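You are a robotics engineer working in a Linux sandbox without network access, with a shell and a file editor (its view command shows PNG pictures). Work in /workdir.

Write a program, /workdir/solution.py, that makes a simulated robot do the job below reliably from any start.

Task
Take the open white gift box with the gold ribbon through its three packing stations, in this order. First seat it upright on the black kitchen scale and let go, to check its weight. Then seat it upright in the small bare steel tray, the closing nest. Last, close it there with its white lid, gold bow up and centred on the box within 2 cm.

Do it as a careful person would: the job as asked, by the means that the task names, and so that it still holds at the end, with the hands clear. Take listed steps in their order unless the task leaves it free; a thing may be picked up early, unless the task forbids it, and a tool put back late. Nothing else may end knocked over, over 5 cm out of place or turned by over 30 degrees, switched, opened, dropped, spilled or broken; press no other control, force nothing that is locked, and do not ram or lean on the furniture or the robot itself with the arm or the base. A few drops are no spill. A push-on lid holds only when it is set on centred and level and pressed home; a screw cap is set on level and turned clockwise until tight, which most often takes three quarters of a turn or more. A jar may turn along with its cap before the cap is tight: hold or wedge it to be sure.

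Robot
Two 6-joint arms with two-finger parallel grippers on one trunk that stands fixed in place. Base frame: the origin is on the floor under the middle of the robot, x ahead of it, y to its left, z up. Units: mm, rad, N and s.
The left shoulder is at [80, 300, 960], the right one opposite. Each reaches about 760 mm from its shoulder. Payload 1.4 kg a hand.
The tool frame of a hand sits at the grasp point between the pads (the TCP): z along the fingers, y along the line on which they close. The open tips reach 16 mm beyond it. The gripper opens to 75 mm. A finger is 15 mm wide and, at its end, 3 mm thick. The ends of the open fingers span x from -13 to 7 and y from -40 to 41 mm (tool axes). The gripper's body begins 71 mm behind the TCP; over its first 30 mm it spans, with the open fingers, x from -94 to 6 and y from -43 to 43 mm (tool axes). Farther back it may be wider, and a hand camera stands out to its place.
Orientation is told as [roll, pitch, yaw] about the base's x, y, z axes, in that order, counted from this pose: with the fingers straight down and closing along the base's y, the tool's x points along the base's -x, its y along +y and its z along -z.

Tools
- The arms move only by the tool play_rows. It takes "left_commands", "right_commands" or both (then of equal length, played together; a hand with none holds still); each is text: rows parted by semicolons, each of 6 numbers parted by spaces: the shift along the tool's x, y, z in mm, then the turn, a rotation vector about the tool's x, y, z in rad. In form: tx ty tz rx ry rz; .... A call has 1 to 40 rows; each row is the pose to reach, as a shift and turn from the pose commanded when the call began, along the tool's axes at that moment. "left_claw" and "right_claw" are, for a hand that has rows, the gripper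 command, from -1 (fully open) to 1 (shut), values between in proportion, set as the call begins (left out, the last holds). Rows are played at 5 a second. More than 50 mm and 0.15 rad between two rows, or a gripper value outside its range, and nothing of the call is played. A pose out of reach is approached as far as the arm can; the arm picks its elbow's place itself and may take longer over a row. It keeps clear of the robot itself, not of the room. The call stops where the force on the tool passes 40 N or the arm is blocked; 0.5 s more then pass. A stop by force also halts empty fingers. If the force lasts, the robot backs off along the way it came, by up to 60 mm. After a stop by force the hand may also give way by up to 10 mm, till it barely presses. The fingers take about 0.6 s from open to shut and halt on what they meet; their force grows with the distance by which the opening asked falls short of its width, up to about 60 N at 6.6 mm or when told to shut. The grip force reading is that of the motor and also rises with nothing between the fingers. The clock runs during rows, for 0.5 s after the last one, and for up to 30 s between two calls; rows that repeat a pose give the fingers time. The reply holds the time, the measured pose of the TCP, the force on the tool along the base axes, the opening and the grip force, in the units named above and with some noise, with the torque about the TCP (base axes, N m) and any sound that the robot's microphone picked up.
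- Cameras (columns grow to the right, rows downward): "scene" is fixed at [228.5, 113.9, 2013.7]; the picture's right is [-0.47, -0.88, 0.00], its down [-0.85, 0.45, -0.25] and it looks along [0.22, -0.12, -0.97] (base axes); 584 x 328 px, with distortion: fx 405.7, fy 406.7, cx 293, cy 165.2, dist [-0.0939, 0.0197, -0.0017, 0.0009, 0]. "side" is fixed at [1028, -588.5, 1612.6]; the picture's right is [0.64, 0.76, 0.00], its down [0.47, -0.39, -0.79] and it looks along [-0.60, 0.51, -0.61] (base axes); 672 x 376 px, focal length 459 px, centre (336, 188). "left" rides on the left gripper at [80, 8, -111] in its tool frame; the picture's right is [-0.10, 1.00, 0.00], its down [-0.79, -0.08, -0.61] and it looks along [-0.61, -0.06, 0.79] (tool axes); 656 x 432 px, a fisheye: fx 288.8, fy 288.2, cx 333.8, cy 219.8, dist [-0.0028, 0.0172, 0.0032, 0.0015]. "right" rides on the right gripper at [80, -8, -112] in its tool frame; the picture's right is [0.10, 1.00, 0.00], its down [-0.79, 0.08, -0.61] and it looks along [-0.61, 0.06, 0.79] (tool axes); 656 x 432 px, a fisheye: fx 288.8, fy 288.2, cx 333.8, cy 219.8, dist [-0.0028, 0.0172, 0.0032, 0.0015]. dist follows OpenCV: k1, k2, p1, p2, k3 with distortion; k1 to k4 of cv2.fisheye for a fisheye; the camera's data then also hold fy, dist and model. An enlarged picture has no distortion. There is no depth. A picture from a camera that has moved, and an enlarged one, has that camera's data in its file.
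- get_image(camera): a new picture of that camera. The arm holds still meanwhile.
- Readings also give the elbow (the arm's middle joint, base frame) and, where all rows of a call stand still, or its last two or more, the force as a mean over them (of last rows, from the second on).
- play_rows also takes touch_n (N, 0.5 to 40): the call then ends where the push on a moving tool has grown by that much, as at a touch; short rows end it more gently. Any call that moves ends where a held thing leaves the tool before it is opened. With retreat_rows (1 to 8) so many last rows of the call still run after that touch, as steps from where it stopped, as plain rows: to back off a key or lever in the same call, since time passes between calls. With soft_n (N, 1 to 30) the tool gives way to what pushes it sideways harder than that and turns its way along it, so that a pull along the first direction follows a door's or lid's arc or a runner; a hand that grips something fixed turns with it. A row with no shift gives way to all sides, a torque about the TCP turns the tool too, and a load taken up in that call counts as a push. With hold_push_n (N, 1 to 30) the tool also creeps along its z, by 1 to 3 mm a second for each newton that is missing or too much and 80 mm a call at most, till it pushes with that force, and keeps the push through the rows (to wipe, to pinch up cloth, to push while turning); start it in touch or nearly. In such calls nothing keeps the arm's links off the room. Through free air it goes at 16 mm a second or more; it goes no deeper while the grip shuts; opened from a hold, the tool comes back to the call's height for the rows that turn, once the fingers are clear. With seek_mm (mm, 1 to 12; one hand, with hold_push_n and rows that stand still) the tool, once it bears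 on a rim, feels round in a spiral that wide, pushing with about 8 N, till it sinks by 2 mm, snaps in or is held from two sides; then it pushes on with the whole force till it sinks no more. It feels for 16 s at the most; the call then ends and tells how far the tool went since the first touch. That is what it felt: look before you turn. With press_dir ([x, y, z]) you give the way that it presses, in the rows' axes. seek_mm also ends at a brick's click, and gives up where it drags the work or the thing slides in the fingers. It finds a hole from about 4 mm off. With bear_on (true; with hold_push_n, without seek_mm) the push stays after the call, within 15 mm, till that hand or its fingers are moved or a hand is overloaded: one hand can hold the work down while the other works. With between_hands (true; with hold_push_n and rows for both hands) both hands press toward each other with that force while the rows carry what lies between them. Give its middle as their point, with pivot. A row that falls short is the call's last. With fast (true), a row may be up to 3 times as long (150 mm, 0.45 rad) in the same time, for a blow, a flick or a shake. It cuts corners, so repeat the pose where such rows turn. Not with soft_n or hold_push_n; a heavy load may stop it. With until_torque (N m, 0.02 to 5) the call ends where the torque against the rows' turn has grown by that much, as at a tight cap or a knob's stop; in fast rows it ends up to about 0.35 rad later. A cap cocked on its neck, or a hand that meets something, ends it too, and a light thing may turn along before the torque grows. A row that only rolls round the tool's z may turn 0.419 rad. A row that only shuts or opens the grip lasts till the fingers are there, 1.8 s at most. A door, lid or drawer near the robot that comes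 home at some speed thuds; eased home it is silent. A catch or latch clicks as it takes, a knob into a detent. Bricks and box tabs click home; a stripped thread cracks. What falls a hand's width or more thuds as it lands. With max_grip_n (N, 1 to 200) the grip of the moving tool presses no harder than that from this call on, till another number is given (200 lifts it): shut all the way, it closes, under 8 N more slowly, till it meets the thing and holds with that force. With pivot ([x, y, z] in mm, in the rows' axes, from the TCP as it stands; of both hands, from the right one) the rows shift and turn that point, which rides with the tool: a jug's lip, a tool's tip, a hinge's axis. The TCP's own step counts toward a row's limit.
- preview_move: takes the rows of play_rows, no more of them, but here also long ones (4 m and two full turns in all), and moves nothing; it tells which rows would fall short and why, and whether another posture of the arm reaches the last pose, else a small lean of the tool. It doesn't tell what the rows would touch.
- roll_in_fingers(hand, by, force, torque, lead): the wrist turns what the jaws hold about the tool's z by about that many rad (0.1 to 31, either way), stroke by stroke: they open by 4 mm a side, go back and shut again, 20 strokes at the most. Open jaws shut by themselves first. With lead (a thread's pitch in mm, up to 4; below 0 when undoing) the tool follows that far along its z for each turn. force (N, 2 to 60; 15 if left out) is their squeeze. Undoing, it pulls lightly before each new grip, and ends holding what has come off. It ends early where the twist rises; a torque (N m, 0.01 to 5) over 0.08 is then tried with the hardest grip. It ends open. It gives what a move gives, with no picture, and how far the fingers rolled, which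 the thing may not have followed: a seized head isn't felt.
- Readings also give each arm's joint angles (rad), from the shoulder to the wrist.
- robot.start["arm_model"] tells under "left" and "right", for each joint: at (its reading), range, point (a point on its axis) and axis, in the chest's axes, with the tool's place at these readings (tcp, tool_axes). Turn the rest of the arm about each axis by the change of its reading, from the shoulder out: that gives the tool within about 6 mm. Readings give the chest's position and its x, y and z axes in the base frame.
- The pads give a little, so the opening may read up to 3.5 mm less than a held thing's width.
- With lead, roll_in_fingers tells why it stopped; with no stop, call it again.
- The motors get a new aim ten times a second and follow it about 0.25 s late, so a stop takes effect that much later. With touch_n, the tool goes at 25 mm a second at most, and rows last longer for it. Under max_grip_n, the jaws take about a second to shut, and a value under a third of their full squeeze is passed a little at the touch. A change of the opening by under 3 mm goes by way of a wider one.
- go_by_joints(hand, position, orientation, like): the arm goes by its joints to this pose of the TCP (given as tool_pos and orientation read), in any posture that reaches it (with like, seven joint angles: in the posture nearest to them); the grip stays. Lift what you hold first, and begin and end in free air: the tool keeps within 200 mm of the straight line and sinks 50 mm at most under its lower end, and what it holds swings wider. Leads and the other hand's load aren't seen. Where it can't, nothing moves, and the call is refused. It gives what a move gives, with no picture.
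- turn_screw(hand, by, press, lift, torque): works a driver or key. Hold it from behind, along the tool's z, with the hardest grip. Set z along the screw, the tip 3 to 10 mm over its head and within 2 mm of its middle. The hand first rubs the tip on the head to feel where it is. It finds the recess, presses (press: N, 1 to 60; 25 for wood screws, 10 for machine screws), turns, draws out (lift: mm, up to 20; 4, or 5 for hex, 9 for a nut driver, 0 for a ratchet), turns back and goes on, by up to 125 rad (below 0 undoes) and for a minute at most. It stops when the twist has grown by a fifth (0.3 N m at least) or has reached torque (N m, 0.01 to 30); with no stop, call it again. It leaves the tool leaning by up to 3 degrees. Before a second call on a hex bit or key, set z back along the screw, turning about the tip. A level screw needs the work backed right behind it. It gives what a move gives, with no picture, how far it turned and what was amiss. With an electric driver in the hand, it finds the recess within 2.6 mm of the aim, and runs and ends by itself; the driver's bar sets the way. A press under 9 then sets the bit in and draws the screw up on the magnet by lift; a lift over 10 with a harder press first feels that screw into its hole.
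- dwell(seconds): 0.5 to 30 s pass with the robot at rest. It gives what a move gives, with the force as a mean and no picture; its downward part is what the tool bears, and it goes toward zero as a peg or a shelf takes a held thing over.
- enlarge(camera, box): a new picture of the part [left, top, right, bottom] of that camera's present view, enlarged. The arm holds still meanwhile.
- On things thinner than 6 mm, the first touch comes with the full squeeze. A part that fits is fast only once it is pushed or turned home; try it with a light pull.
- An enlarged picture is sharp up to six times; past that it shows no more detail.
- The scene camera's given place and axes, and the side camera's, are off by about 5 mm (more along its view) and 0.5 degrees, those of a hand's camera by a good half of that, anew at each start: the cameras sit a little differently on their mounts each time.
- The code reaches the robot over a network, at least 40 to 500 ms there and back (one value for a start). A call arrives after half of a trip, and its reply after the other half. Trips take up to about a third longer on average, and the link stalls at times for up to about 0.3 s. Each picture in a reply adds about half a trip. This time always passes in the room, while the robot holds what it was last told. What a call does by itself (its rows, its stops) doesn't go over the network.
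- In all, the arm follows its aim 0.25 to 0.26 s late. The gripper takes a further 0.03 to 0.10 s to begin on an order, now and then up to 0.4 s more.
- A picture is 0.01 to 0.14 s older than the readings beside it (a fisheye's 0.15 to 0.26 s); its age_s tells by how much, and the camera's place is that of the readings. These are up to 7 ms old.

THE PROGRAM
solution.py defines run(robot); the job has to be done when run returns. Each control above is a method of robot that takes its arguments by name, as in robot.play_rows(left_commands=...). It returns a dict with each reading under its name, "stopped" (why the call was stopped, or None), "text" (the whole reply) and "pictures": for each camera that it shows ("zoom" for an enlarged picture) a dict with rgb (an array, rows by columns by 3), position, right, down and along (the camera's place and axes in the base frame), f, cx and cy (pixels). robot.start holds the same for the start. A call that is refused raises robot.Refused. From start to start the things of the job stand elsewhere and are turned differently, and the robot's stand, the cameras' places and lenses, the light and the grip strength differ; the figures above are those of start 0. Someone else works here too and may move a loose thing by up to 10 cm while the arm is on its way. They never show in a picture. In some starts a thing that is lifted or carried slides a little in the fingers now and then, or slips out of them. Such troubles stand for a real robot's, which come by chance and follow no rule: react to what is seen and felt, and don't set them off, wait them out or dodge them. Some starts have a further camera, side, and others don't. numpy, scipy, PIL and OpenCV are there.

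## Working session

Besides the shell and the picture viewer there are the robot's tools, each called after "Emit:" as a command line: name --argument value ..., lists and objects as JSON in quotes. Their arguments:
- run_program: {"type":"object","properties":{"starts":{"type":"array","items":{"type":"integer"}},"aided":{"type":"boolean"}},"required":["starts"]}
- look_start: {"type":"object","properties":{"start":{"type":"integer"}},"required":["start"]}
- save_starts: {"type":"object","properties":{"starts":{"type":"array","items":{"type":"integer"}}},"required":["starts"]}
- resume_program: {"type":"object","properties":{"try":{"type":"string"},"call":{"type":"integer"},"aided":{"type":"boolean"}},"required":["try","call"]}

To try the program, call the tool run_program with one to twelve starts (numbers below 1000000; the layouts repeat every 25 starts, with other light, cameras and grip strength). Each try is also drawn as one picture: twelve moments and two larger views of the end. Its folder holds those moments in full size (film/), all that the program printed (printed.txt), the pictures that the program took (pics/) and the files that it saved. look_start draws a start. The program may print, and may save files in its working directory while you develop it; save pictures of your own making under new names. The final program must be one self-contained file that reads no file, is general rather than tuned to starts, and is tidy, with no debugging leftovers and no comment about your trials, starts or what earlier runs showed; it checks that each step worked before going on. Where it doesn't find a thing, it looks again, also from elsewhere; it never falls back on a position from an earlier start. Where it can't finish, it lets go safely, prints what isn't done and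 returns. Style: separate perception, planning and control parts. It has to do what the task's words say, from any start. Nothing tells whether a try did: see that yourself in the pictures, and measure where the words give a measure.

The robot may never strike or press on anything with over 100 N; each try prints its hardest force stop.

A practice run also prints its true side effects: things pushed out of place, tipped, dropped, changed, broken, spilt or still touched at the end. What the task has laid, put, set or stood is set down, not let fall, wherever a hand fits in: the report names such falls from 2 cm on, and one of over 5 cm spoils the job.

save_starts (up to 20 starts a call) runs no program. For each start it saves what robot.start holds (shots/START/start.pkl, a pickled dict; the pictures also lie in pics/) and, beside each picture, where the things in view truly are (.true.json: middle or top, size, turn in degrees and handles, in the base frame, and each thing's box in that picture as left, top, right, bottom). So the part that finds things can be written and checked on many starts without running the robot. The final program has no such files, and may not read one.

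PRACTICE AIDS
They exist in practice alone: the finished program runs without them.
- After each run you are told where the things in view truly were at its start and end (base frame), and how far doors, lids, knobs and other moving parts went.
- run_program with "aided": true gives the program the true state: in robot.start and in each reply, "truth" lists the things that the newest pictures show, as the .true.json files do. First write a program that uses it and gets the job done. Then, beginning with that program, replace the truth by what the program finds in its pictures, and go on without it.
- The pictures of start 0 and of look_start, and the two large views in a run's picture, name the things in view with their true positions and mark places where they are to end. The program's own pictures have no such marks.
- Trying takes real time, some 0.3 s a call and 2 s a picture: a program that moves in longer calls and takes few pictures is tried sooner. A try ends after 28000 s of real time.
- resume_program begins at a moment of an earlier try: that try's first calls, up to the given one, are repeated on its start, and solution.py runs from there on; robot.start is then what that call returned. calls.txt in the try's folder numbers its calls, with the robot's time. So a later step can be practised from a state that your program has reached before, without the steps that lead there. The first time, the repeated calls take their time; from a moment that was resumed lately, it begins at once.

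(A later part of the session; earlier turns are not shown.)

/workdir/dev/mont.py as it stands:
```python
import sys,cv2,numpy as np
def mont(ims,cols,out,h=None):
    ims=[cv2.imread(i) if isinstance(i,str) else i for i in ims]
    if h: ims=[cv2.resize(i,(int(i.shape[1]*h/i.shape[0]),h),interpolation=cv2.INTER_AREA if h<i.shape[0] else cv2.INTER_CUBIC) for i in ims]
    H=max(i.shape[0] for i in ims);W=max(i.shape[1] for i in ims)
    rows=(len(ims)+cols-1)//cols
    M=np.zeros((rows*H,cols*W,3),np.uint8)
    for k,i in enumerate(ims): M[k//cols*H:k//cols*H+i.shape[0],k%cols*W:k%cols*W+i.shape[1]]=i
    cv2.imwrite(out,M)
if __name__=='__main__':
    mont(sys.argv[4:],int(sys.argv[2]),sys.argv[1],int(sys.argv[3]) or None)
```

Emit:
run_program --starts '[0]' --aided true

```text
start 0: the program ran to its end; ended at 40 s after 46 calls; force stops 0; side effects: none; picture: runs/005_start0/film.png
truly, at the start (base frame, mm): gift box middle [603.0, 342.0, 958.0], turned 44.0 degrees; kitchen scale pan top [528.0, 150.0, 928.0], turned -90.0 degrees; drip tray top [497.0, -140.0, 912.0], turned -176.0 degrees; box lid middle [489.0, -341.0, 936.0], turned -155.0 degrees; kitchen scale tare button middle [424.0, 95.0, 929.0], slid to -0.0 (shut 0.0, open 2.0); kitchen scale middle [510.0, 150.0, 919.0], turned -90.0 degrees; label drawer middle [537.0, 180.0, 829.0], slid to 0.0 (shut 0.0, open 300.0); tool drawer middle [537.0, -580.0, 829.0], slid to 0.0 (shut 0.0, open 300.0); drip tray middle [497.0, -137.0, 915.0], turned -176.0 degrees
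truly, at the end (base frame, mm): gift box middle [603.0, 342.0, 958.0], turned 44.0 degrees; kitchen scale pan top [528.0, 150.0, 928.0], turned -90.0 degrees; drip tray top [497.0, -140.0, 912.0], turned -176.0 degrees; box lid middle [489.0, -341.0, 936.0], turned -155.0 degrees; drip tray middle [497.0, -137.0, 915.0], turned -176.0 degrees; kitchen scale middle [510.0, 150.0, 919.0], turned -90.0 degrees; tool drawer middle [537.0, -580.0, 829.0], slid to 0.0 (shut 0.0, open 300.0); thermometer key middle [650.0, 562.0, 924.0], slid to -0.0 (shut 0.0, open 2.0); label drawer middle [537.0, 180.0, 829.0], slid to 0.0 (shut 0.0, open 300.0); probe thermometer middle [650.0, 660.0, 917.0], turned -90.0 degrees; kitchen scale tare button middle [424.0, 95.0, 929.0], slid to -0.0 (shut 0.0, open 2.0); stirring stick middle [790.0, -344.0, 914.0], turned -3.0 degrees; stirring stick middle [788.0, -293.0, 914.0], turned -2.0 degrees; tabbed wick middle [799.0, -201.0, 918.0], turned -91.0 degrees; tabbed wick middle [799.0, -177.0, 918.0], turned -91.0 degrees; curled label strip middle [682.0, -69.0, 927.0], turned -91.0 degrees
truly, parts that move: kitchen scale tare button slides from 0 (shut) to 2 (open) mm: -0 at the start, -0 to -0 on the way, -0 at the end; label drawer slides from 0 (shut) to 300 (open) mm: 0 at the start, 0 to 0 on the way, 0 at the end; tool drawer slides from 0 (shut) to 300 (open) mm: 0 at the start, 0 to 0 on the way, 0 at the end; thermometer key slides from 0 (shut) to 2 (open) mm: -0 at the start, -0 to -0 on the way, -0 at the end
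0.997, 0.934, 1.651, 0.08] stop None []
y left t 27.7 cmd [ 561.2  340.6 1092.4] err [-1.6  0.2  2.3] [ 0.02 -0.09  0.08] F [-1.4, 0.4, 0.3] w 75.1 0.1 q [-0.061, 0.426, 0.0, 0.997, 0.934, 1.651, 0.08] stop None []
y left t 28.6 cmd [ 561.2  338.6 1092.4] err [-1.5  1.5  2.4] [ 0.03 -0.15  0.03] F [0.2, 0.3, 1.6] w 75.1 0.1 q [-0.061, 0.426, 0.0, 0.997, 0.934, 1.651, 0.08] stop None []
y left t 29.6 cmd [ 561.2  336.6 1092.4] err [-1.5  0.9  2.5] [-0.06 -0.1  -0.28] F [0.8, -0.9, 1.8] w 75.1 0.0 q [-0.054, 0.426, 0.0, 0.997, 0.934, 1.653, 0.082] stop None []
y left t 30.5 cmd [ 561.2  334.6 1092.4] err [-1.4  0.4  2.2] [-0.1  -0.11 -0.32] F [1.9, 0.4, 1.4] w 75.1 0.0 q [-0.051, 0.428, 0.0, 0.997, 0.934, 1.653, 0.086] stop None []
z left t 31.5 cmd [ 561.2  334.6 1094.4] err [-1.5  0.5  0.1] [-0.1  -0.11 -0.32] F [-5.0, 0.1, -3.1] w 75.1 0.1 q [-0.051, 0.428, 0.0, 0.997, 0.935, 1.653, 0.086] stop None []
z left t 32.5 cmd [ 561.2  334.6 1096.4] err [-1.1  0.6  0.8] [-0.06 -0.34 -0.32] F [-5.8, 0.4, -4.2] w 75.1 0.0 q [-0.051, 0.428, 0.0, 0.988, 0.939, 1.653, 0.086] stop None []
z left t 33.4 cmd [ 561.2  334.6 1098.4] err [-0.9  0.6  3.8] [-0.07 -0.75 -0.41] F [-5.9, 0.4, -3.4] w 75.1 0.1 q [-0.051, 0.431, 0.0, 0.963, 0.951, 1.653, 0.086] stop None []
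z left t 34.4 cmd [ 561.2  334.6 1100.4] err [-0.4  0.4  2.5] [-0.09 -0.63 -0.41] F [-5.9, -0.1, -4.1] w 75.1 0.2 q [-0.051, 0.436, 0.0, 0.951, 0.96, 1.653, 0.086] stop None []
z left t 35.3 cmd [ 561.2  334.6 1102.4] err [-0.4  0.5  2.9] [-0.09 -0.63 -0.41] F [-5.8, -0.3, -4.8] w 75.1 0.2 q [-0.051, 0.443, 0.0, 0.934, 0.972, 1.653, 0.086] stop None []
z left t 36.3 cmd [ 561.2  334.6 1100.4] err [-0.3  0.5  4.9] [-0.07 -0.75 -0.41] F [-1.3, 0.8, 0.0] w 75.1 0.0 q [-0.051, 0.443, 0.0, 0.934, 0.972, 1.653, 0.086] stop None []
z left t 37.3 cmd [ 561.2  334.6 1098.4] err [-0.4  0.2  0.3] [-0.08  0.01 -0.4 ] F [-1.6, 0.0, 0.3] w 75.1 0.1 q [-0.051, 0.443, 0.0, 0.953, 0.963, 1.653, 0.086] stop None []
z left t 38.3 cmd [ 561.2  334.6 1096.4] err [-0.2  0.6 -1.1] [-0.13  0.29 -0.4 ] F [3.4, -0.3, 2.2] w 75.1 0.1 q [-0.051, 0.442, 0.0, 0.967, 0.956, 1.653, 0.086] stop None []
z left t 39.2 cmd [ 561.2  334.6 1094.4] err [-0.5  0.3 -5.3] [-0.15  0.87 -0.37] F [5.1, 0.4, 2.4] w 75.1 0.0 q [-0.049, 0.442, 0.0, 0.99, 0.944, 1.653, 0.086] stop None []
z left t 40.2 cmd [ 561.2  334.6 1092.4] err [ 0.1  0.5 -5.5] [-0.15  0.87 -0.37] F [6.1, 0.7, 3.1] w 75.1 0.1 q [-0.051, 0.44, 0.0, 1.0, 0.935, 1.653, 0.086] stop None []
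```

```bash
cd /workdir; d=$(ls -d runs/* | tail -1); cat $d/printed.txt; ls $d $d/pics | grep -v json
```

```text
up right t 3.2 cmd [ 267.7 -401.3 1094. ] err [-0.9  0.5 -0.6] [ 0.13  0.45 -0.23] F [0.8, -1.8, 1.2] w 75.1 0.1 q [-0.757, -0.456, 0.0, 1.819, 1.246, 0.972, -0.759] stop None []
time: 3.2
left_tool_pos: [306.4, 302.0, 1033.1]
left_orientation: [0.003, -0.003, 0.0]
left_contact_force: [0.1, -0.3, -0.5]
left_moment: [0.0, -0.03, 0.03]
left_width: 75.1
left_grasp_force: 0.1
left_joint angles: [-0.005, 0.084, 0.0, 1.525, 1.527, 1.574, -0.005]
left_elbow: [102.0, 300.0, 1223.0]
right_tool_pos: [266.8, -400.8, 1093.4]
right_orientation: [0.005, -0.778, 0.167]
right_contact_force: [0.8, -1.8, 1.2]
right_moment: [0.03, -0.01, -0.02]
right_width: 75.1
right_grasp_force: 0.1
right_joint angles: [-0.757, -0.456, 0.0, 1.819, 1.246, 0.972, -0.759]
right_elbow: [-10.1, -233.9, 1197.0]
right joints allow a turn about the tool's z of: [3.142, -1.222]
chest position: [0.0, 0.1, 959.8]
chest axes: [[1.0, 0.0, 0.0], [0.0, 1.0, 0.0], [0.0, 0.0, 1.0]]
pre right t 5.4 cmd [ 412.1 -376.9 1059.9] err [-2.9  0.8 -1.2] [ 0.27  0.09 -0.19] F [-3.4, 0.5, -2.9] w 75.1 0.1 q [-0.396, -0.059, 0.0, 1.689, 0.92, 1.019, -0.654] stop None []
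pre right t 6.8 cmd [ 450.5 -358.9 1017.4] err [-0.7 -0.5  4.1] [-0.02 -0.81 -0.16] F [-0.5, -0.4, 0.3] w 75.1 0.0 q [-0.3, 0.026, 0.0, 1.77, 0.695, 1.073, -0.565] stop None []
pre right t 9.3 cmd [ 409.3 -312.  1059.9] err [ 0.2 -0.7 -4.7] [0.12 0.59 0.44] F [-0.9, -1.0, -2.7] w 75.1 0.0 q [0.059, -0.185, 0.0, 1.834, 0.757, 1.85, 0.293] stop None []
pre right t 10.8 cmd [ 449.1 -326.5 1017.4] err [-1.   0.3  4.5] [ 0.04 -0.24 -0.1 ] F [-1.5, 0.9, 1.1] w 75.1 0.1 q [0.012, -0.065, 0.0, 1.873, 0.576, 1.824, 0.262] stop None []
pre right t 13.2 cmd [ 450.5 -358.9  997.4] err [-0.4  0.9  1. ] [-0.24 -0.15 -0.19] F [-4.6, 2.3, -1.7] w 75.1 0.0 q [-0.293, 0.035, 0.0, 1.847, 0.616, 1.086, -0.562] stop None []
pre right t 14.4 cmd [ 469.8 -350.   976.2] err [ 0.2 -1.4  6.7] [-0.07 -0.7   0.24] F [-0.5, -0.4, 1.9] w 75.1 0.0 q [-0.26, 0.098, 0.0, 1.848, 0.531, 1.096, -0.538] stop None []
up left t 17.0 cmd [ 336.4  301.9 1113.1] err [-0.1  0.3 -0.6] [-0.    0.42  0.23] F [1.2, -1.4, 2.4] w 75.1 0.0 q [-0.01, -0.415, 0.0, 1.763, 1.016, 1.567, -0.005] stop None []
pre left t 19.2 cmd [ 498.5  323.6 1156.1] err [ 0.9 -2.2  0.9] [ 0.13 -0.77 -0.72] F [-5.1, -0.5, -5.0] w 75.1 0.2 q [-0.019, 0.272, 0.0, 0.939, 1.136, 1.674, 0.099] stop None []
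pre left t 20.8 cmd [ 561.2  334.6 1092.4] err [-0.7 -3.   6. ] [ 0.01 -0.5   0.12] F [-0.9, 0.3, 0.9] w 75.1 0.1 q [-0.04, 0.428, 0.0, 0.984, 0.941, 1.669, 0.098] stop None []
y left t 21.9 cmd [ 561.2  336.6 1092.4] err [-0.9 -2.1  5.4] [ 0.03 -0.38  0.16] F [-0.3, -0.5, 1.7] w 75.1 0.0 q [-0.045, 0.426, 0.0, 0.986, 0.941, 1.663, 0.093] stop None []
y left t 22.9 cmd [ 561.2  338.6 1092.4] err [-1.3 -2.4  2.5] [ 0.02 -0.09  0.2 ] F [0.2, -0.4, 2.0] w 75.1 0.0 q [-0.051, 0.426, 0.0, 0.997, 0.935, 1.66, 0.091] stop None []
y left t 23.8 cmd [ 561.2  340.6 1092.4] err [-1.4 -1.9  2.4] [ 0.02 -0.09  0.31] F [-1.3, -0.2, 0.2] w 75.1 0.0 q [-0.056, 0.426, 0.0, 0.997, 0.934, 1.656, 0.087] stop None []
y left t 24.8 cmd [ 561.2  342.6 1092.4] err [-1.7 -1.3  2.3] [ 0.02 -0.09  0.31] F [-3.5, -1.2, -1.3] w 75.1 0.1 q [-0.063, 0.426, 0.0, 0.997, 0.934, 1.653, 0.082] stop None []
y left t 25.7 cmd [ 561.2  344.6 1092.4] err [-1.8 -1.8  2.4] [-0.06 -0.1   0.23] F [-0.7, -0.8, 0.0] w 75.1 0.0 q [-0.066, 0.426, 0.0, 0.997, 0.934, 1.649, 0.08] stop None []
y left t 26.7 cmd [ 561.2  342.6 1092.4] err [-1.8 -0.5  2.4] [ 0.02 -0.09  0.2 ] F [-1.1, 0.9, 0.2] w 75.1 0.0 q [-0.065, 0.426, 0.0, 0.997, 0.934, 1.651, 0.08] stop None []
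y left t 27.7 cmd [ 561.2  340.6 1092.4] err [-1.6  0.2  2.3] [ 0.02 -0.09  0.08] F [-1.4, 0.4, 0.3] w 75.1 0.1 q [-0.061, 0.426, 0.0, 0.997, 0.934, 1.651, 0.08] stop None []
y left t 28.6 cmd [ 561.2  338.6 1092.4] err [-1.5  1.5  2.4] [ 0.03 -0.15  0.03] F [0.2, 0.3, 1.6] w 75.1 0.1 q [-0.061, 0.426, 0.0, 0.997, 0.934, 1.651, 0.08] stop None []
y left t 29.6 cmd [ 561.2  336.6 1092.4] err [-1.5  0.9  2.5] [-0.06 -0.1  -0.28] F [0.8, -0.9, 1.8] w 75.1 0.0 q [-0.054, 0.426, 0.0, 0.997, 0.934, 1.653, 0.082] stop None []
y left t 30.5 cmd [ 561.2  334.6 1092.4] err [-1.4  0.4  2.2] [-0.1  -0.11 -0.32] F [1.9, 0.4, 1.4] w 75.1 0.0 q [-0.051, 0.428, 0.0, 0.997, 0.934, 1.653, 0.086] stop None []
z left t 31.5 cmd [ 561.2  334.6 1094.4] err [-1.5  0.5  0.1] [-0.1  -0.11 -0.32] F [-5.0, 0.1, -3.1] w 75.1 0.1 q [-0.051, 0.428, 0.0, 0.997, 0.935, 1.653, 0.086] stop None []
z left t 32.5 cmd [ 561.2  334.6 1096.4] err [-1.1  0.6  0.8] [-0.06 -0.34 -0.32] F [-5.8, 0.4, -4.2] w 75.1 0.0 q [-0.051, 0.428, 0.0, 0.988, 0.939, 1.653, 0.086] stop None []
z left t 33.4 cmd [ 561.2  334.6 1098.4] err [-0.9  0.6  3.8] [-0.07 -0.75 -0.41] F [-5.9, 0.4, -3.4] w 75.1 0.1 q [-0.051, 0.431, 0.0, 0.963, 0.951, 1.653, 0.086] stop None []
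z left t 34.4 cmd [ 561.2  334.6 1100.4] err [-0.4  0.4  2.5] [-0.09 -0.63 -0.41] F [-5.9, -0.1, -4.1] w 75.1 0.2 q [-0.051, 0.436, 0.0, 0.951, 0.96, 1.653, 0.086] stop None []
z left t 35.3 cmd [ 561.2  334.6 1102.4] err [-0.4  0.5  2.9] [-0.09 -0.63 -0.41] F [-5.8, -0.3, -4.8] w 75.1 0.2 q [-0.051, 0.443, 0.0, 0.934, 0.972, 1.653, 0.086] stop None []
z left t 36.3 cmd [ 561.2  334.6 1100.4] err [-0.3  0.5  4.9] [-0.07 -0.75 -0.41] F [-1.3, 0.8, 0.0] w 75.1 0.0 q [-0.051, 0.443, 0.0, 0.934, 0.972, 1.653, 0.086] stop None []
z left t 37.3 cmd [ 561.2  334.6 1098.4] err [-0.4  0.2  0.3] [-0.08  0.01 -0.4 ] F [-1.6, 0.0, 0.3] w 75.1 0.1 q [-0.051, 0.443, 0.0, 0.953, 0.963, 1.653, 0.086] stop None []
z left t 38.3 cmd [ 561.2  334.6 1096.4] err [-0.2  0.6 -1.1] [-0.13  0.29 -0.4 ] F [3.4, -0.3, 2.2] w 75.1 0.1 q [-0.051, 0.442, 0.0, 0.967, 0.956, 1.653, 0.086] stop None []
z left t 39.2 cmd [ 561.2  334.6 1094.4] err [-0.5  0.3 -5.3] [-0.15  0.87 -0.37] F [5.1, 0.4, 2.4] w 75.1 0.0 q [-0.049, 0.442, 0.0, 0.99, 0.944, 1.653, 0.086] stop None []
z left t 40.2 cmd [ 561.2  334.6 1092.4] err [ 0.1  0.5 -5.5] [-0.15  0.87 -0.37] F [6.1, 0.7, 3.1] w 75.1 0.1 q [-0.051, 0.44, 0.0, 1.0, 0.935, 1.653, 0.086] stop None []
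runs/005_start0:
calls.txt
film
film.png
log.pkl
pics
printed.txt
solution.py

runs/005_start0/pics:
000_left.png
000_right.png
000_scene.png
000_side.png
001_zoom.png
002_zoom.png
003_zoom.png
004_zoom.png
005_zoom.png
006_zoom.png
007_zoom.png
011_right.png
013_right.png
015_right.png
018_right.png
021_right.png
022_zoom.png
023_zoom.png
027_left.png
029_left.png
```

```bash
cd /workdir; p=runs/005_start0/pics; python3 dev/mont.py v/m.png 3 0 $p/007_zoom.png $p/022_zoom.png $p/023_zoom.png $p/011_right.png $p/013_right.png $p/018_right.png $p/021_right.png $p/027_left.png $p/029_left.png
```

```text
(no output)
```

View /workdir/v/m.png

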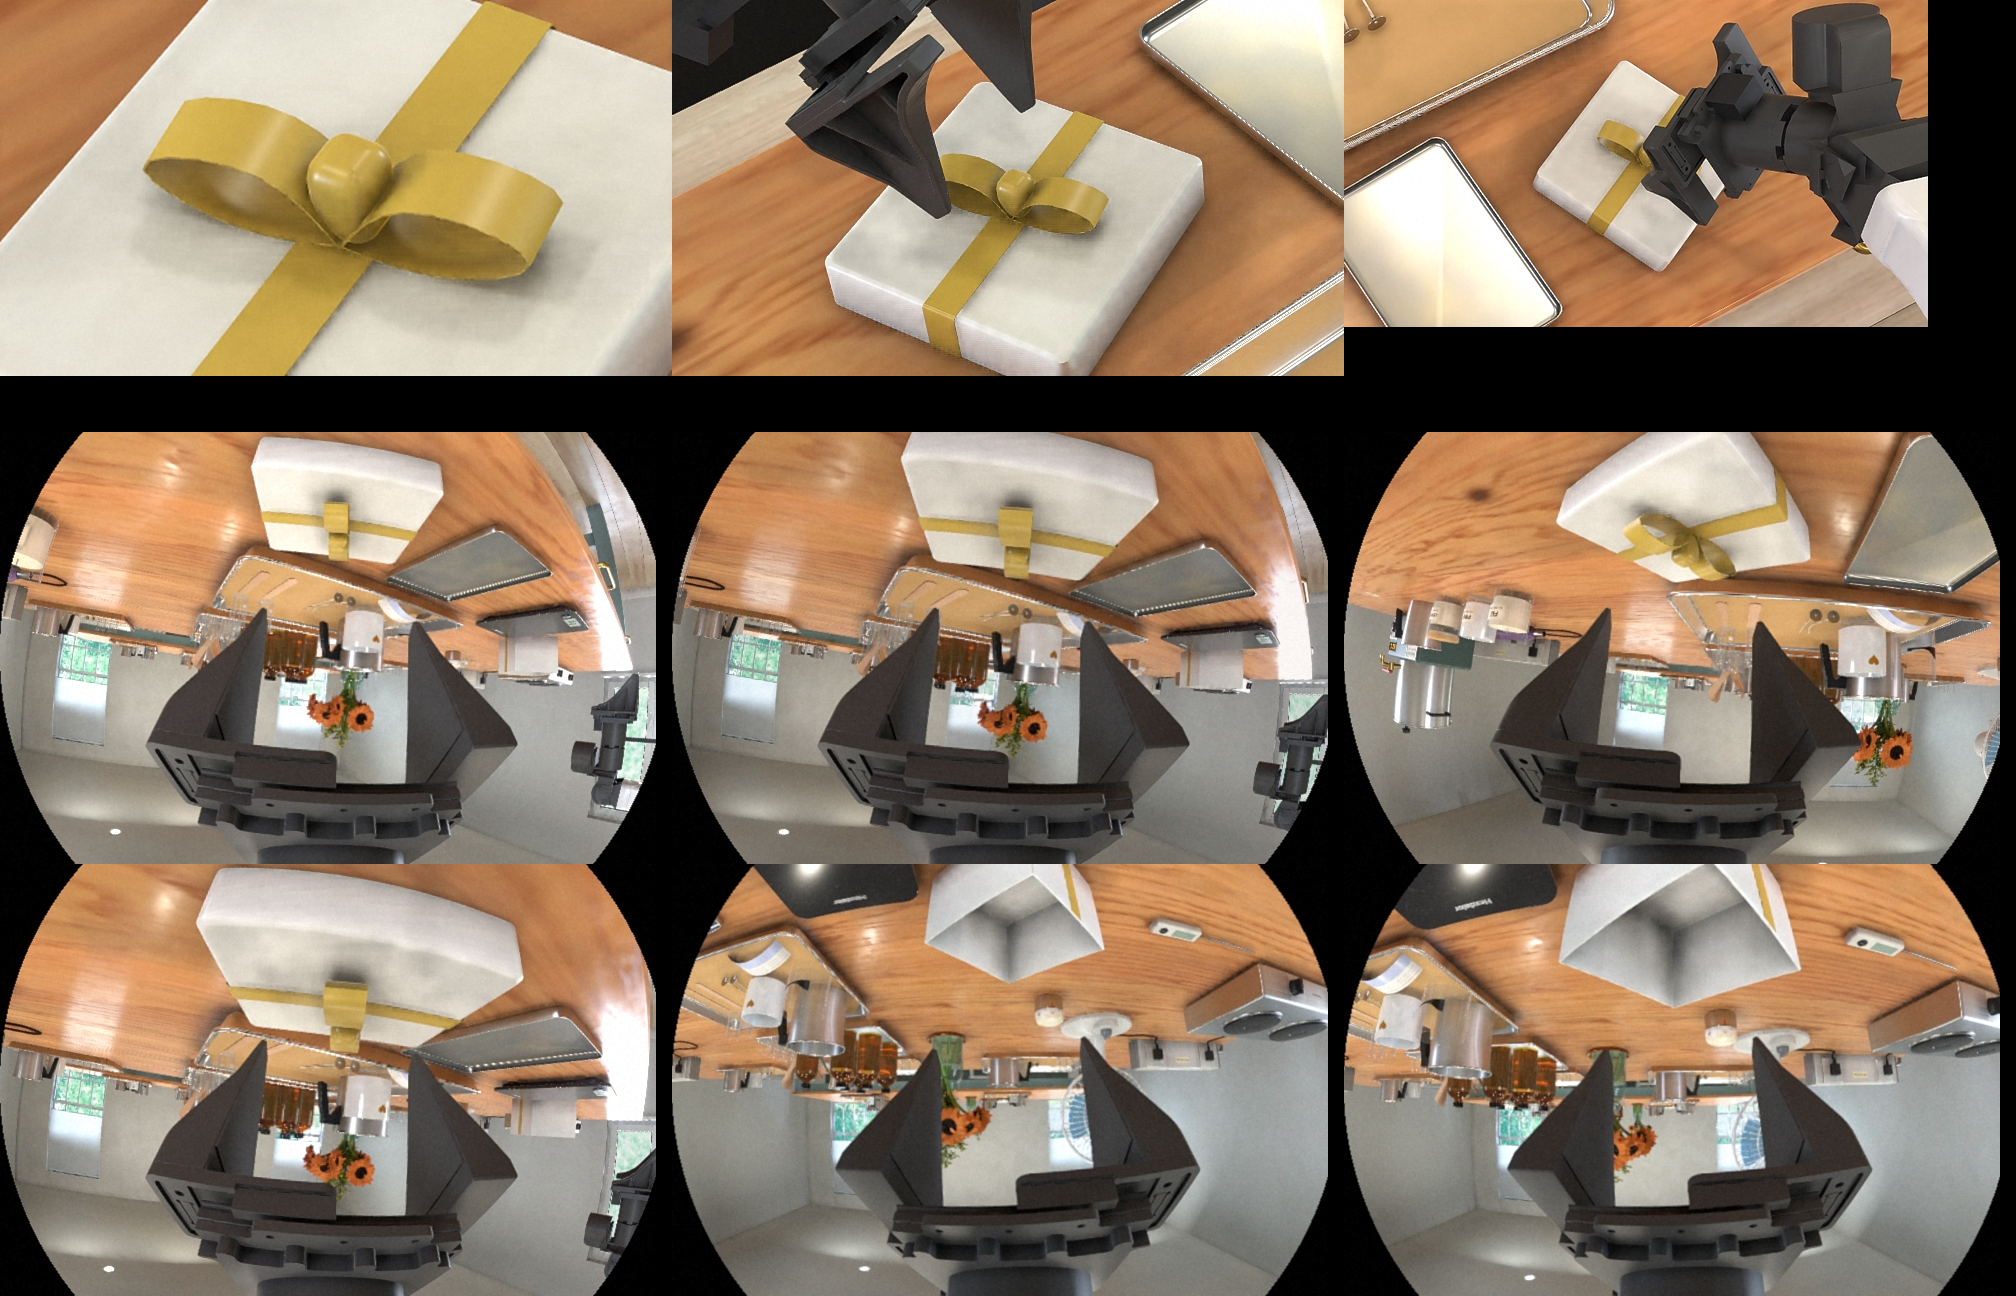

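```bash
cd /workdir; p=runs/005_start0/pics; python3 dev/mont.py v/m.png 2 564 $p/001_zoom.png $p/004_zoom.png $p/003_zoom.png $p/006_zoom.png; for i in 1 2 3 4 5 6; do cat $p/00${i}_zoom.json; echo; done
```

```text
{"position": [228.5, 113.9, 2013.7], "right": [-0.47, -0.8827, 0.0], "down": [-0.8539, 0.4547, -0.2531], "along": [0.2234, -0.119, -0.9674], "f": 1629.6, "cx": 865.4, "cy": 85.0, "age_s": 0.033}
{"position": [228.5, 113.9, 2013.7], "right": [-0.47, -0.8827, 0.0], "down": [-0.8539, 0.4547, -0.2531], "along": [0.2234, -0.119, -0.9674], "f": 1638.2, "cx": -105.5, "cy": 386.0, "age_s": 0.047}
{"position": [228.5, 113.9, 2013.7], "right": [-0.47, -0.8827, 0.0], "down": [-0.8539, 0.4547, -0.2531], "along": [0.2234, -0.119, -0.9674], "f": 1472.4, "cx": 169.6, "cy": 247.1, "age_s": 0.047}
{"position": [1028.0, -588.5, 1612.6], "right": [0.6443, 0.7648, 0.0], "down": [0.4678, -0.3942, -0.7911], "along": [-0.605, 0.5097, -0.6117], "f": 2157.5, "cx": -498.7, "cy": 279.2, "age_s": 0.025}
{"position": [1028.0, -588.5, 1612.6], "right": [0.6443, 0.7648, 0.0], "down": [0.4678, -0.3942, -0.7911], "along": [-0.605, 0.5097, -0.6117], "f": 2157.5, "cx": 729.4, "cy": -274.0, "age_s": 0.025}
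{"position": [1028.0, -588.5, 1612.6], "right": [0.6443, 0.7648, 0.0], "down": [0.4678, -0.3942, -0.7911], "along": [-0.605, 0.5097, -0.6117], "f": 1917.8, "cx": 329.7, "cy": -58.1, "age_s": 0.048}
```

View /workdir/v/m.png

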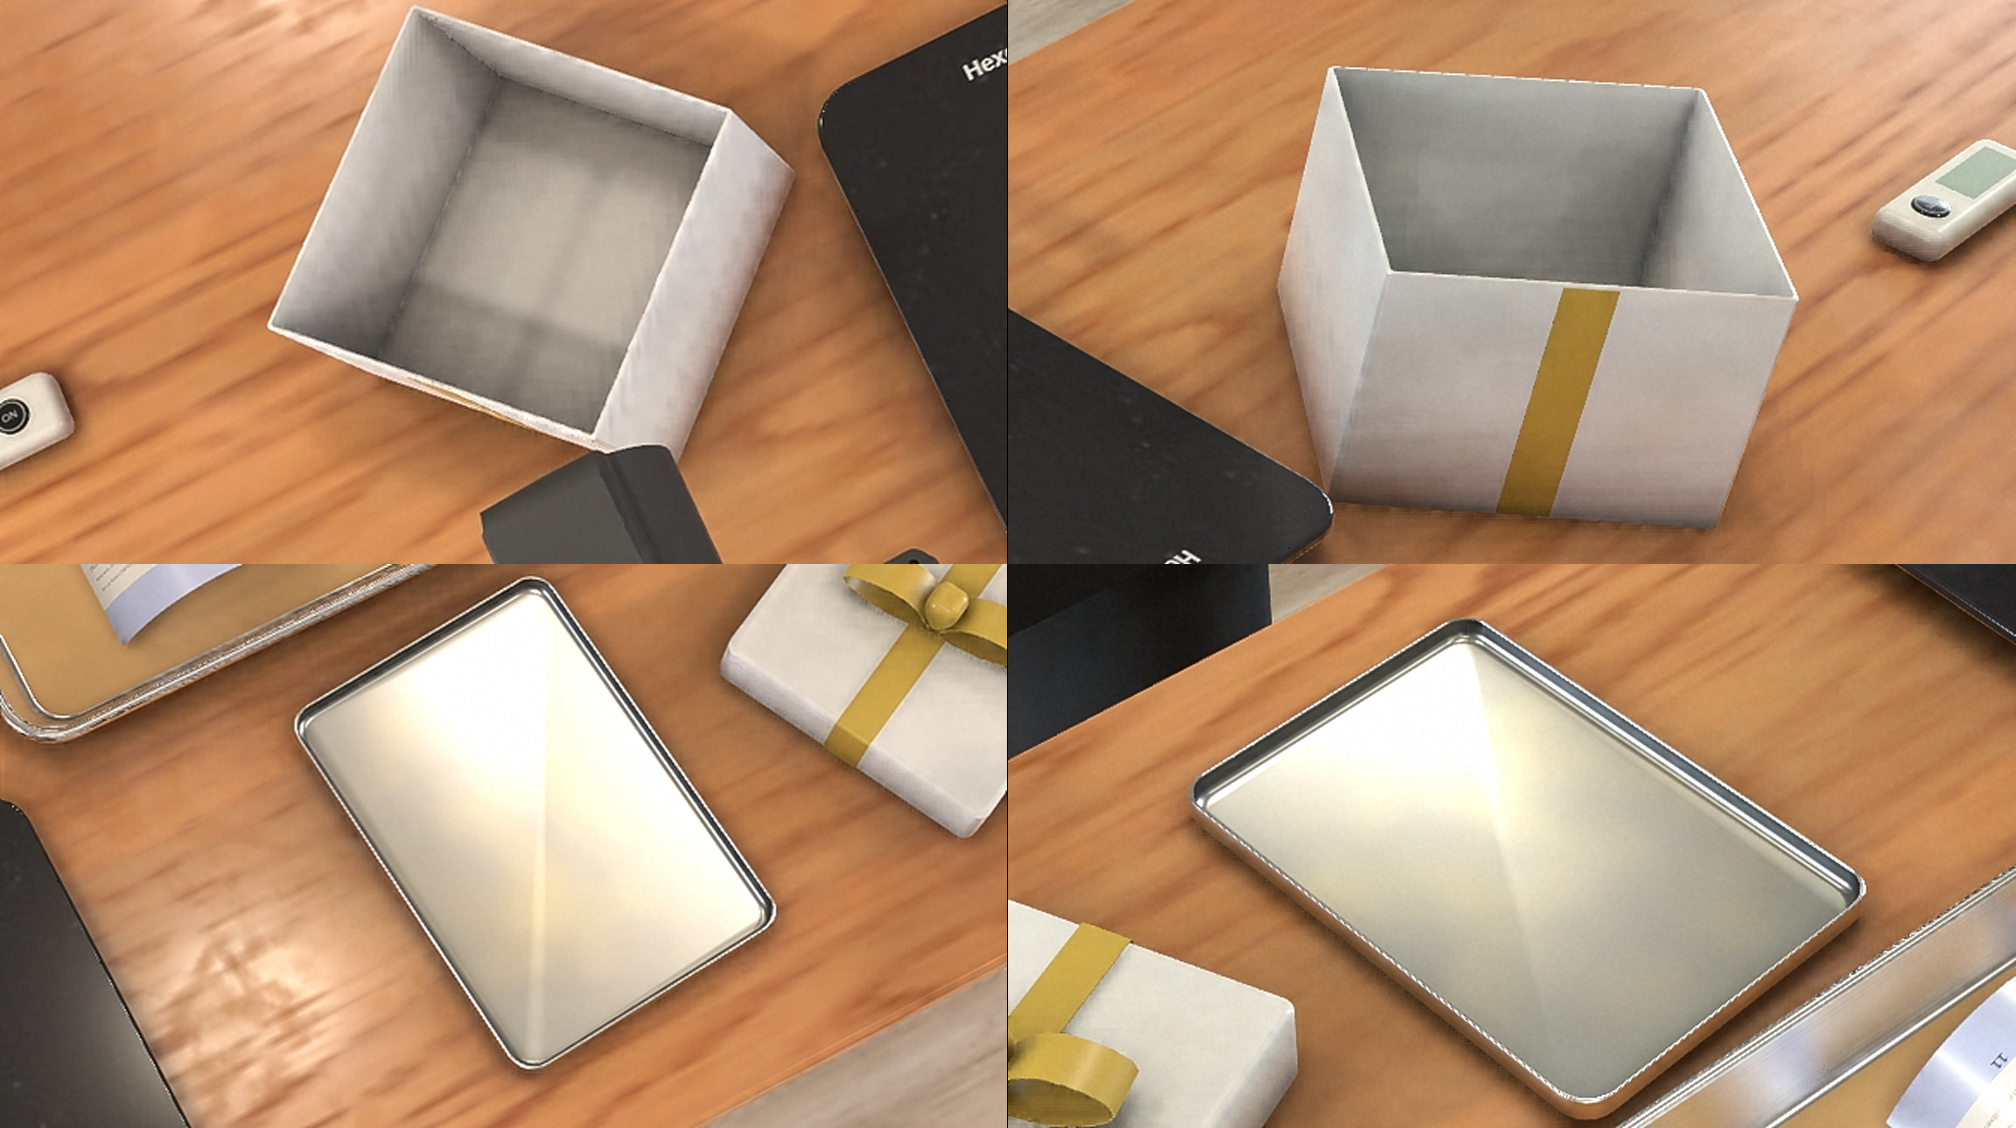

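```bash
cd /workdir; ls . dev runs; cat > dev/meas.py <<'E'
import json,numpy as np,cv2
from scipy.optimize import least_squares
from scipy.spatial.transform import Rotation as Rot
def load(p):
    c={k:(np.array(v) if isinstance(v,list) else v) for k,v in json.load(open(p+'.json')).items()}
    c['rgb']=cv2.imread(p+'.png')[...,::-1]; return c
def proj(c,P):
    d=np.atleast_2d(P)-c['position']; z=d@c['along']
    return np.c_[c['cx']+c['f']*(d@c['right'])/z,c['cy']+c['f']*(d@c['down'])/z]
def back(c,uv,z):
    uv=np.atleast_2d(uv); r=c['along']+np.outer((uv[:,0]-c['cx'])/c['f'],c['right'])+np.outer((uv[:,1]-c['cy'])/c['f'],c['down'])
    return c['position']+r*((z-c['position'][2])/r[:,2])[:,None]
p='runs/005_start0/pics/'
a=load(p+'001_zoom');b=load(p+'004_zoom')
s=327/564
top=back(a,np.array([[414,5],[731,109],[597,445],[267,326]])*s,1007); print(top.round(1),np.linalg.norm(top-np.roll(top,1,0),axis=1),top.mean(0))
print(back(a,np.array([[796,173]])*s,910))
s=376/564
top=back(b,(np.array([[1331,66],[1703,90],[1799,299],[1388,273]])-[1008,0])*s,1007); print(top.round(1),np.linalg.norm(top-np.roll(top,1,0),axis=1),top.mean(0))
bot=back(b,(np.array([[1278,291],[1329,500],[1717,527]])-[1008,0])*s,910); print(bot.round(1),np.linalg.norm(bot-np.roll(bot,1,0),axis=1))
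# orthophotos
from mont import mont
ims=[]
for f,c0,yaw,z in (('003_zoom',(497,-137),4,921),('006_zoom',(497,-137),4,921),('002_zoom',(489,-341),25,938),('005_zoom',(489,-341),25,938)):
    c=load(p+f); g=np.arange(-120,120,0.3); X,Y=np.meshgrid(g,-g)
    y=np.radians(yaw); P=np.c_[c0[0]+X.ravel()*np.cos(y)-Y.ravel()*np.sin(y),c0[1]+X.ravel()*np.sin(y)+Y.ravel()*np.cos(y),np.full(X.size,z)]
    uv=proj(c,P).astype(np.float32).reshape(*X.shape,2)
    im=cv2.remap(np.ascontiguousarray(c['rgb'][...,::-1]),uv[...,0],uv[...,1],cv2.INTER_CUBIC)
    for t in range(-100,101,10):
        k=int((t+120)/0.3); cv2.line(im,(k,0),(k,12 if t%50 else 25),(255,0,0),1); cv2.line(im,(0,k),(12 if t%50 else 25,k),(255,0,0),1)
    ims.append(im)
mont(ims,2,'v/m.png')
E
cd /workdir && PYTHONPATH=dev python3 dev/meas.py
```

```text
.:
dev
pics
runs
shots
solution.py
start0
v

dev:
kin.py
mont.py
overview.py
probe_base.py

runs:
003_start0
004_start0
005_start0Traceback (most recent call last):
  File "/workdir/dev/meas.py", line 1, in <module>
    import json,numpy as np,cv2
ModuleNotFoundError: No module named 'cv2'
```

View /workdir/v/m.png

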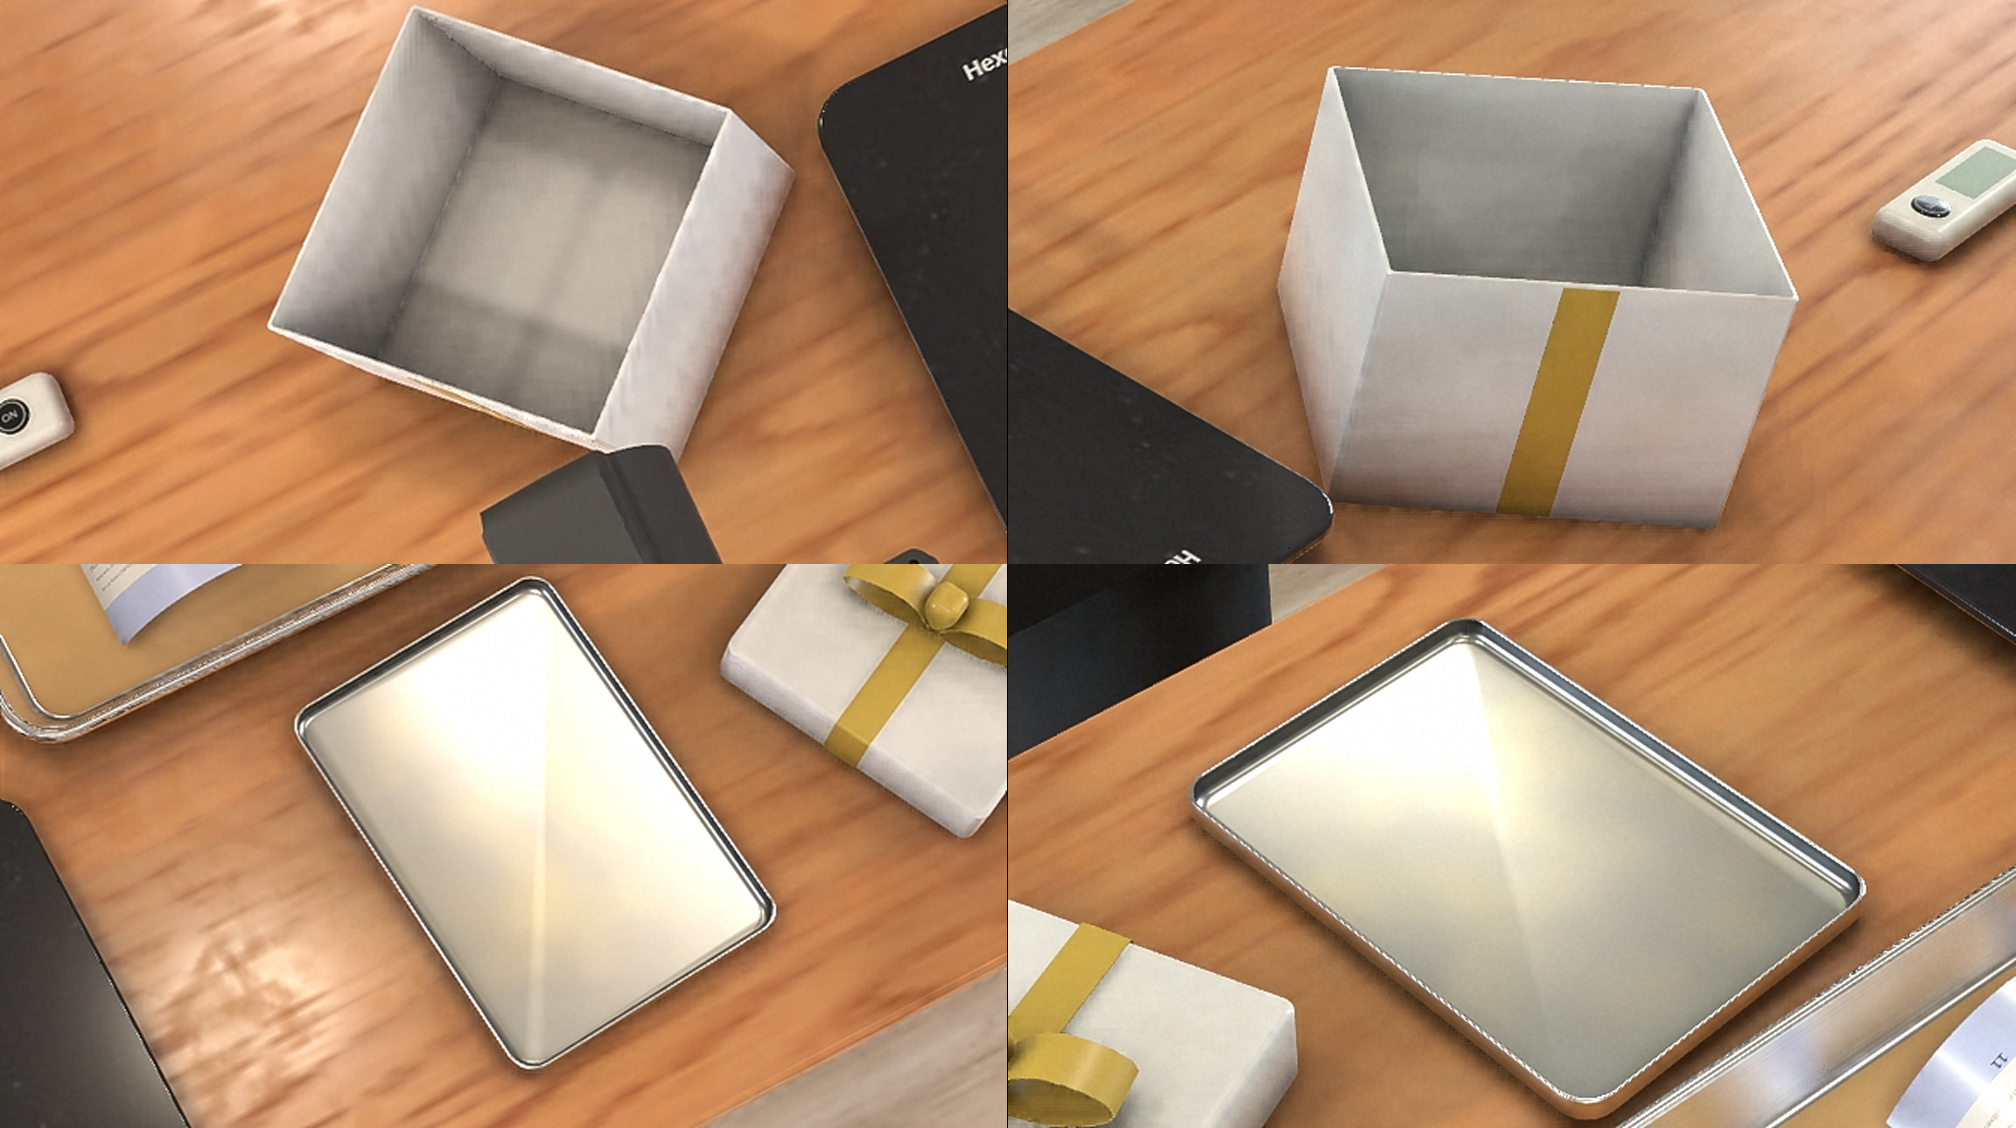

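```bash
cd /workdir && python3 dev/meas.py
```

```text
[[ 699.6  321.5 1007. ]
 [ 606.7  233.1 1007. ]
 [ 514.5  327.1 1007. ]
 [ 611.1  415.8 1007. ]] [129.32911227 128.26423996 131.66667027 131.14249631] [ 608.01252422  324.34094305 1007.        ]
[[606.19875582 232.31145722 910.        ]]
[[ 517.7  340.2 1007. ]
 [ 611.7  426.8 1007. ]
 [ 699.5  334.9 1007. ]
 [ 605.9  246.3 1007. ]] [128.85013504 127.82292233 127.13500939 128.87591763] [ 608.71208964  337.02556382 1007.        ]
[[518.7 338.5 910. ]
 [604.8 248.6 910. ]
 [698.5 337.3 910. ]] [179.83520538 124.48942017 129.02375042]
```

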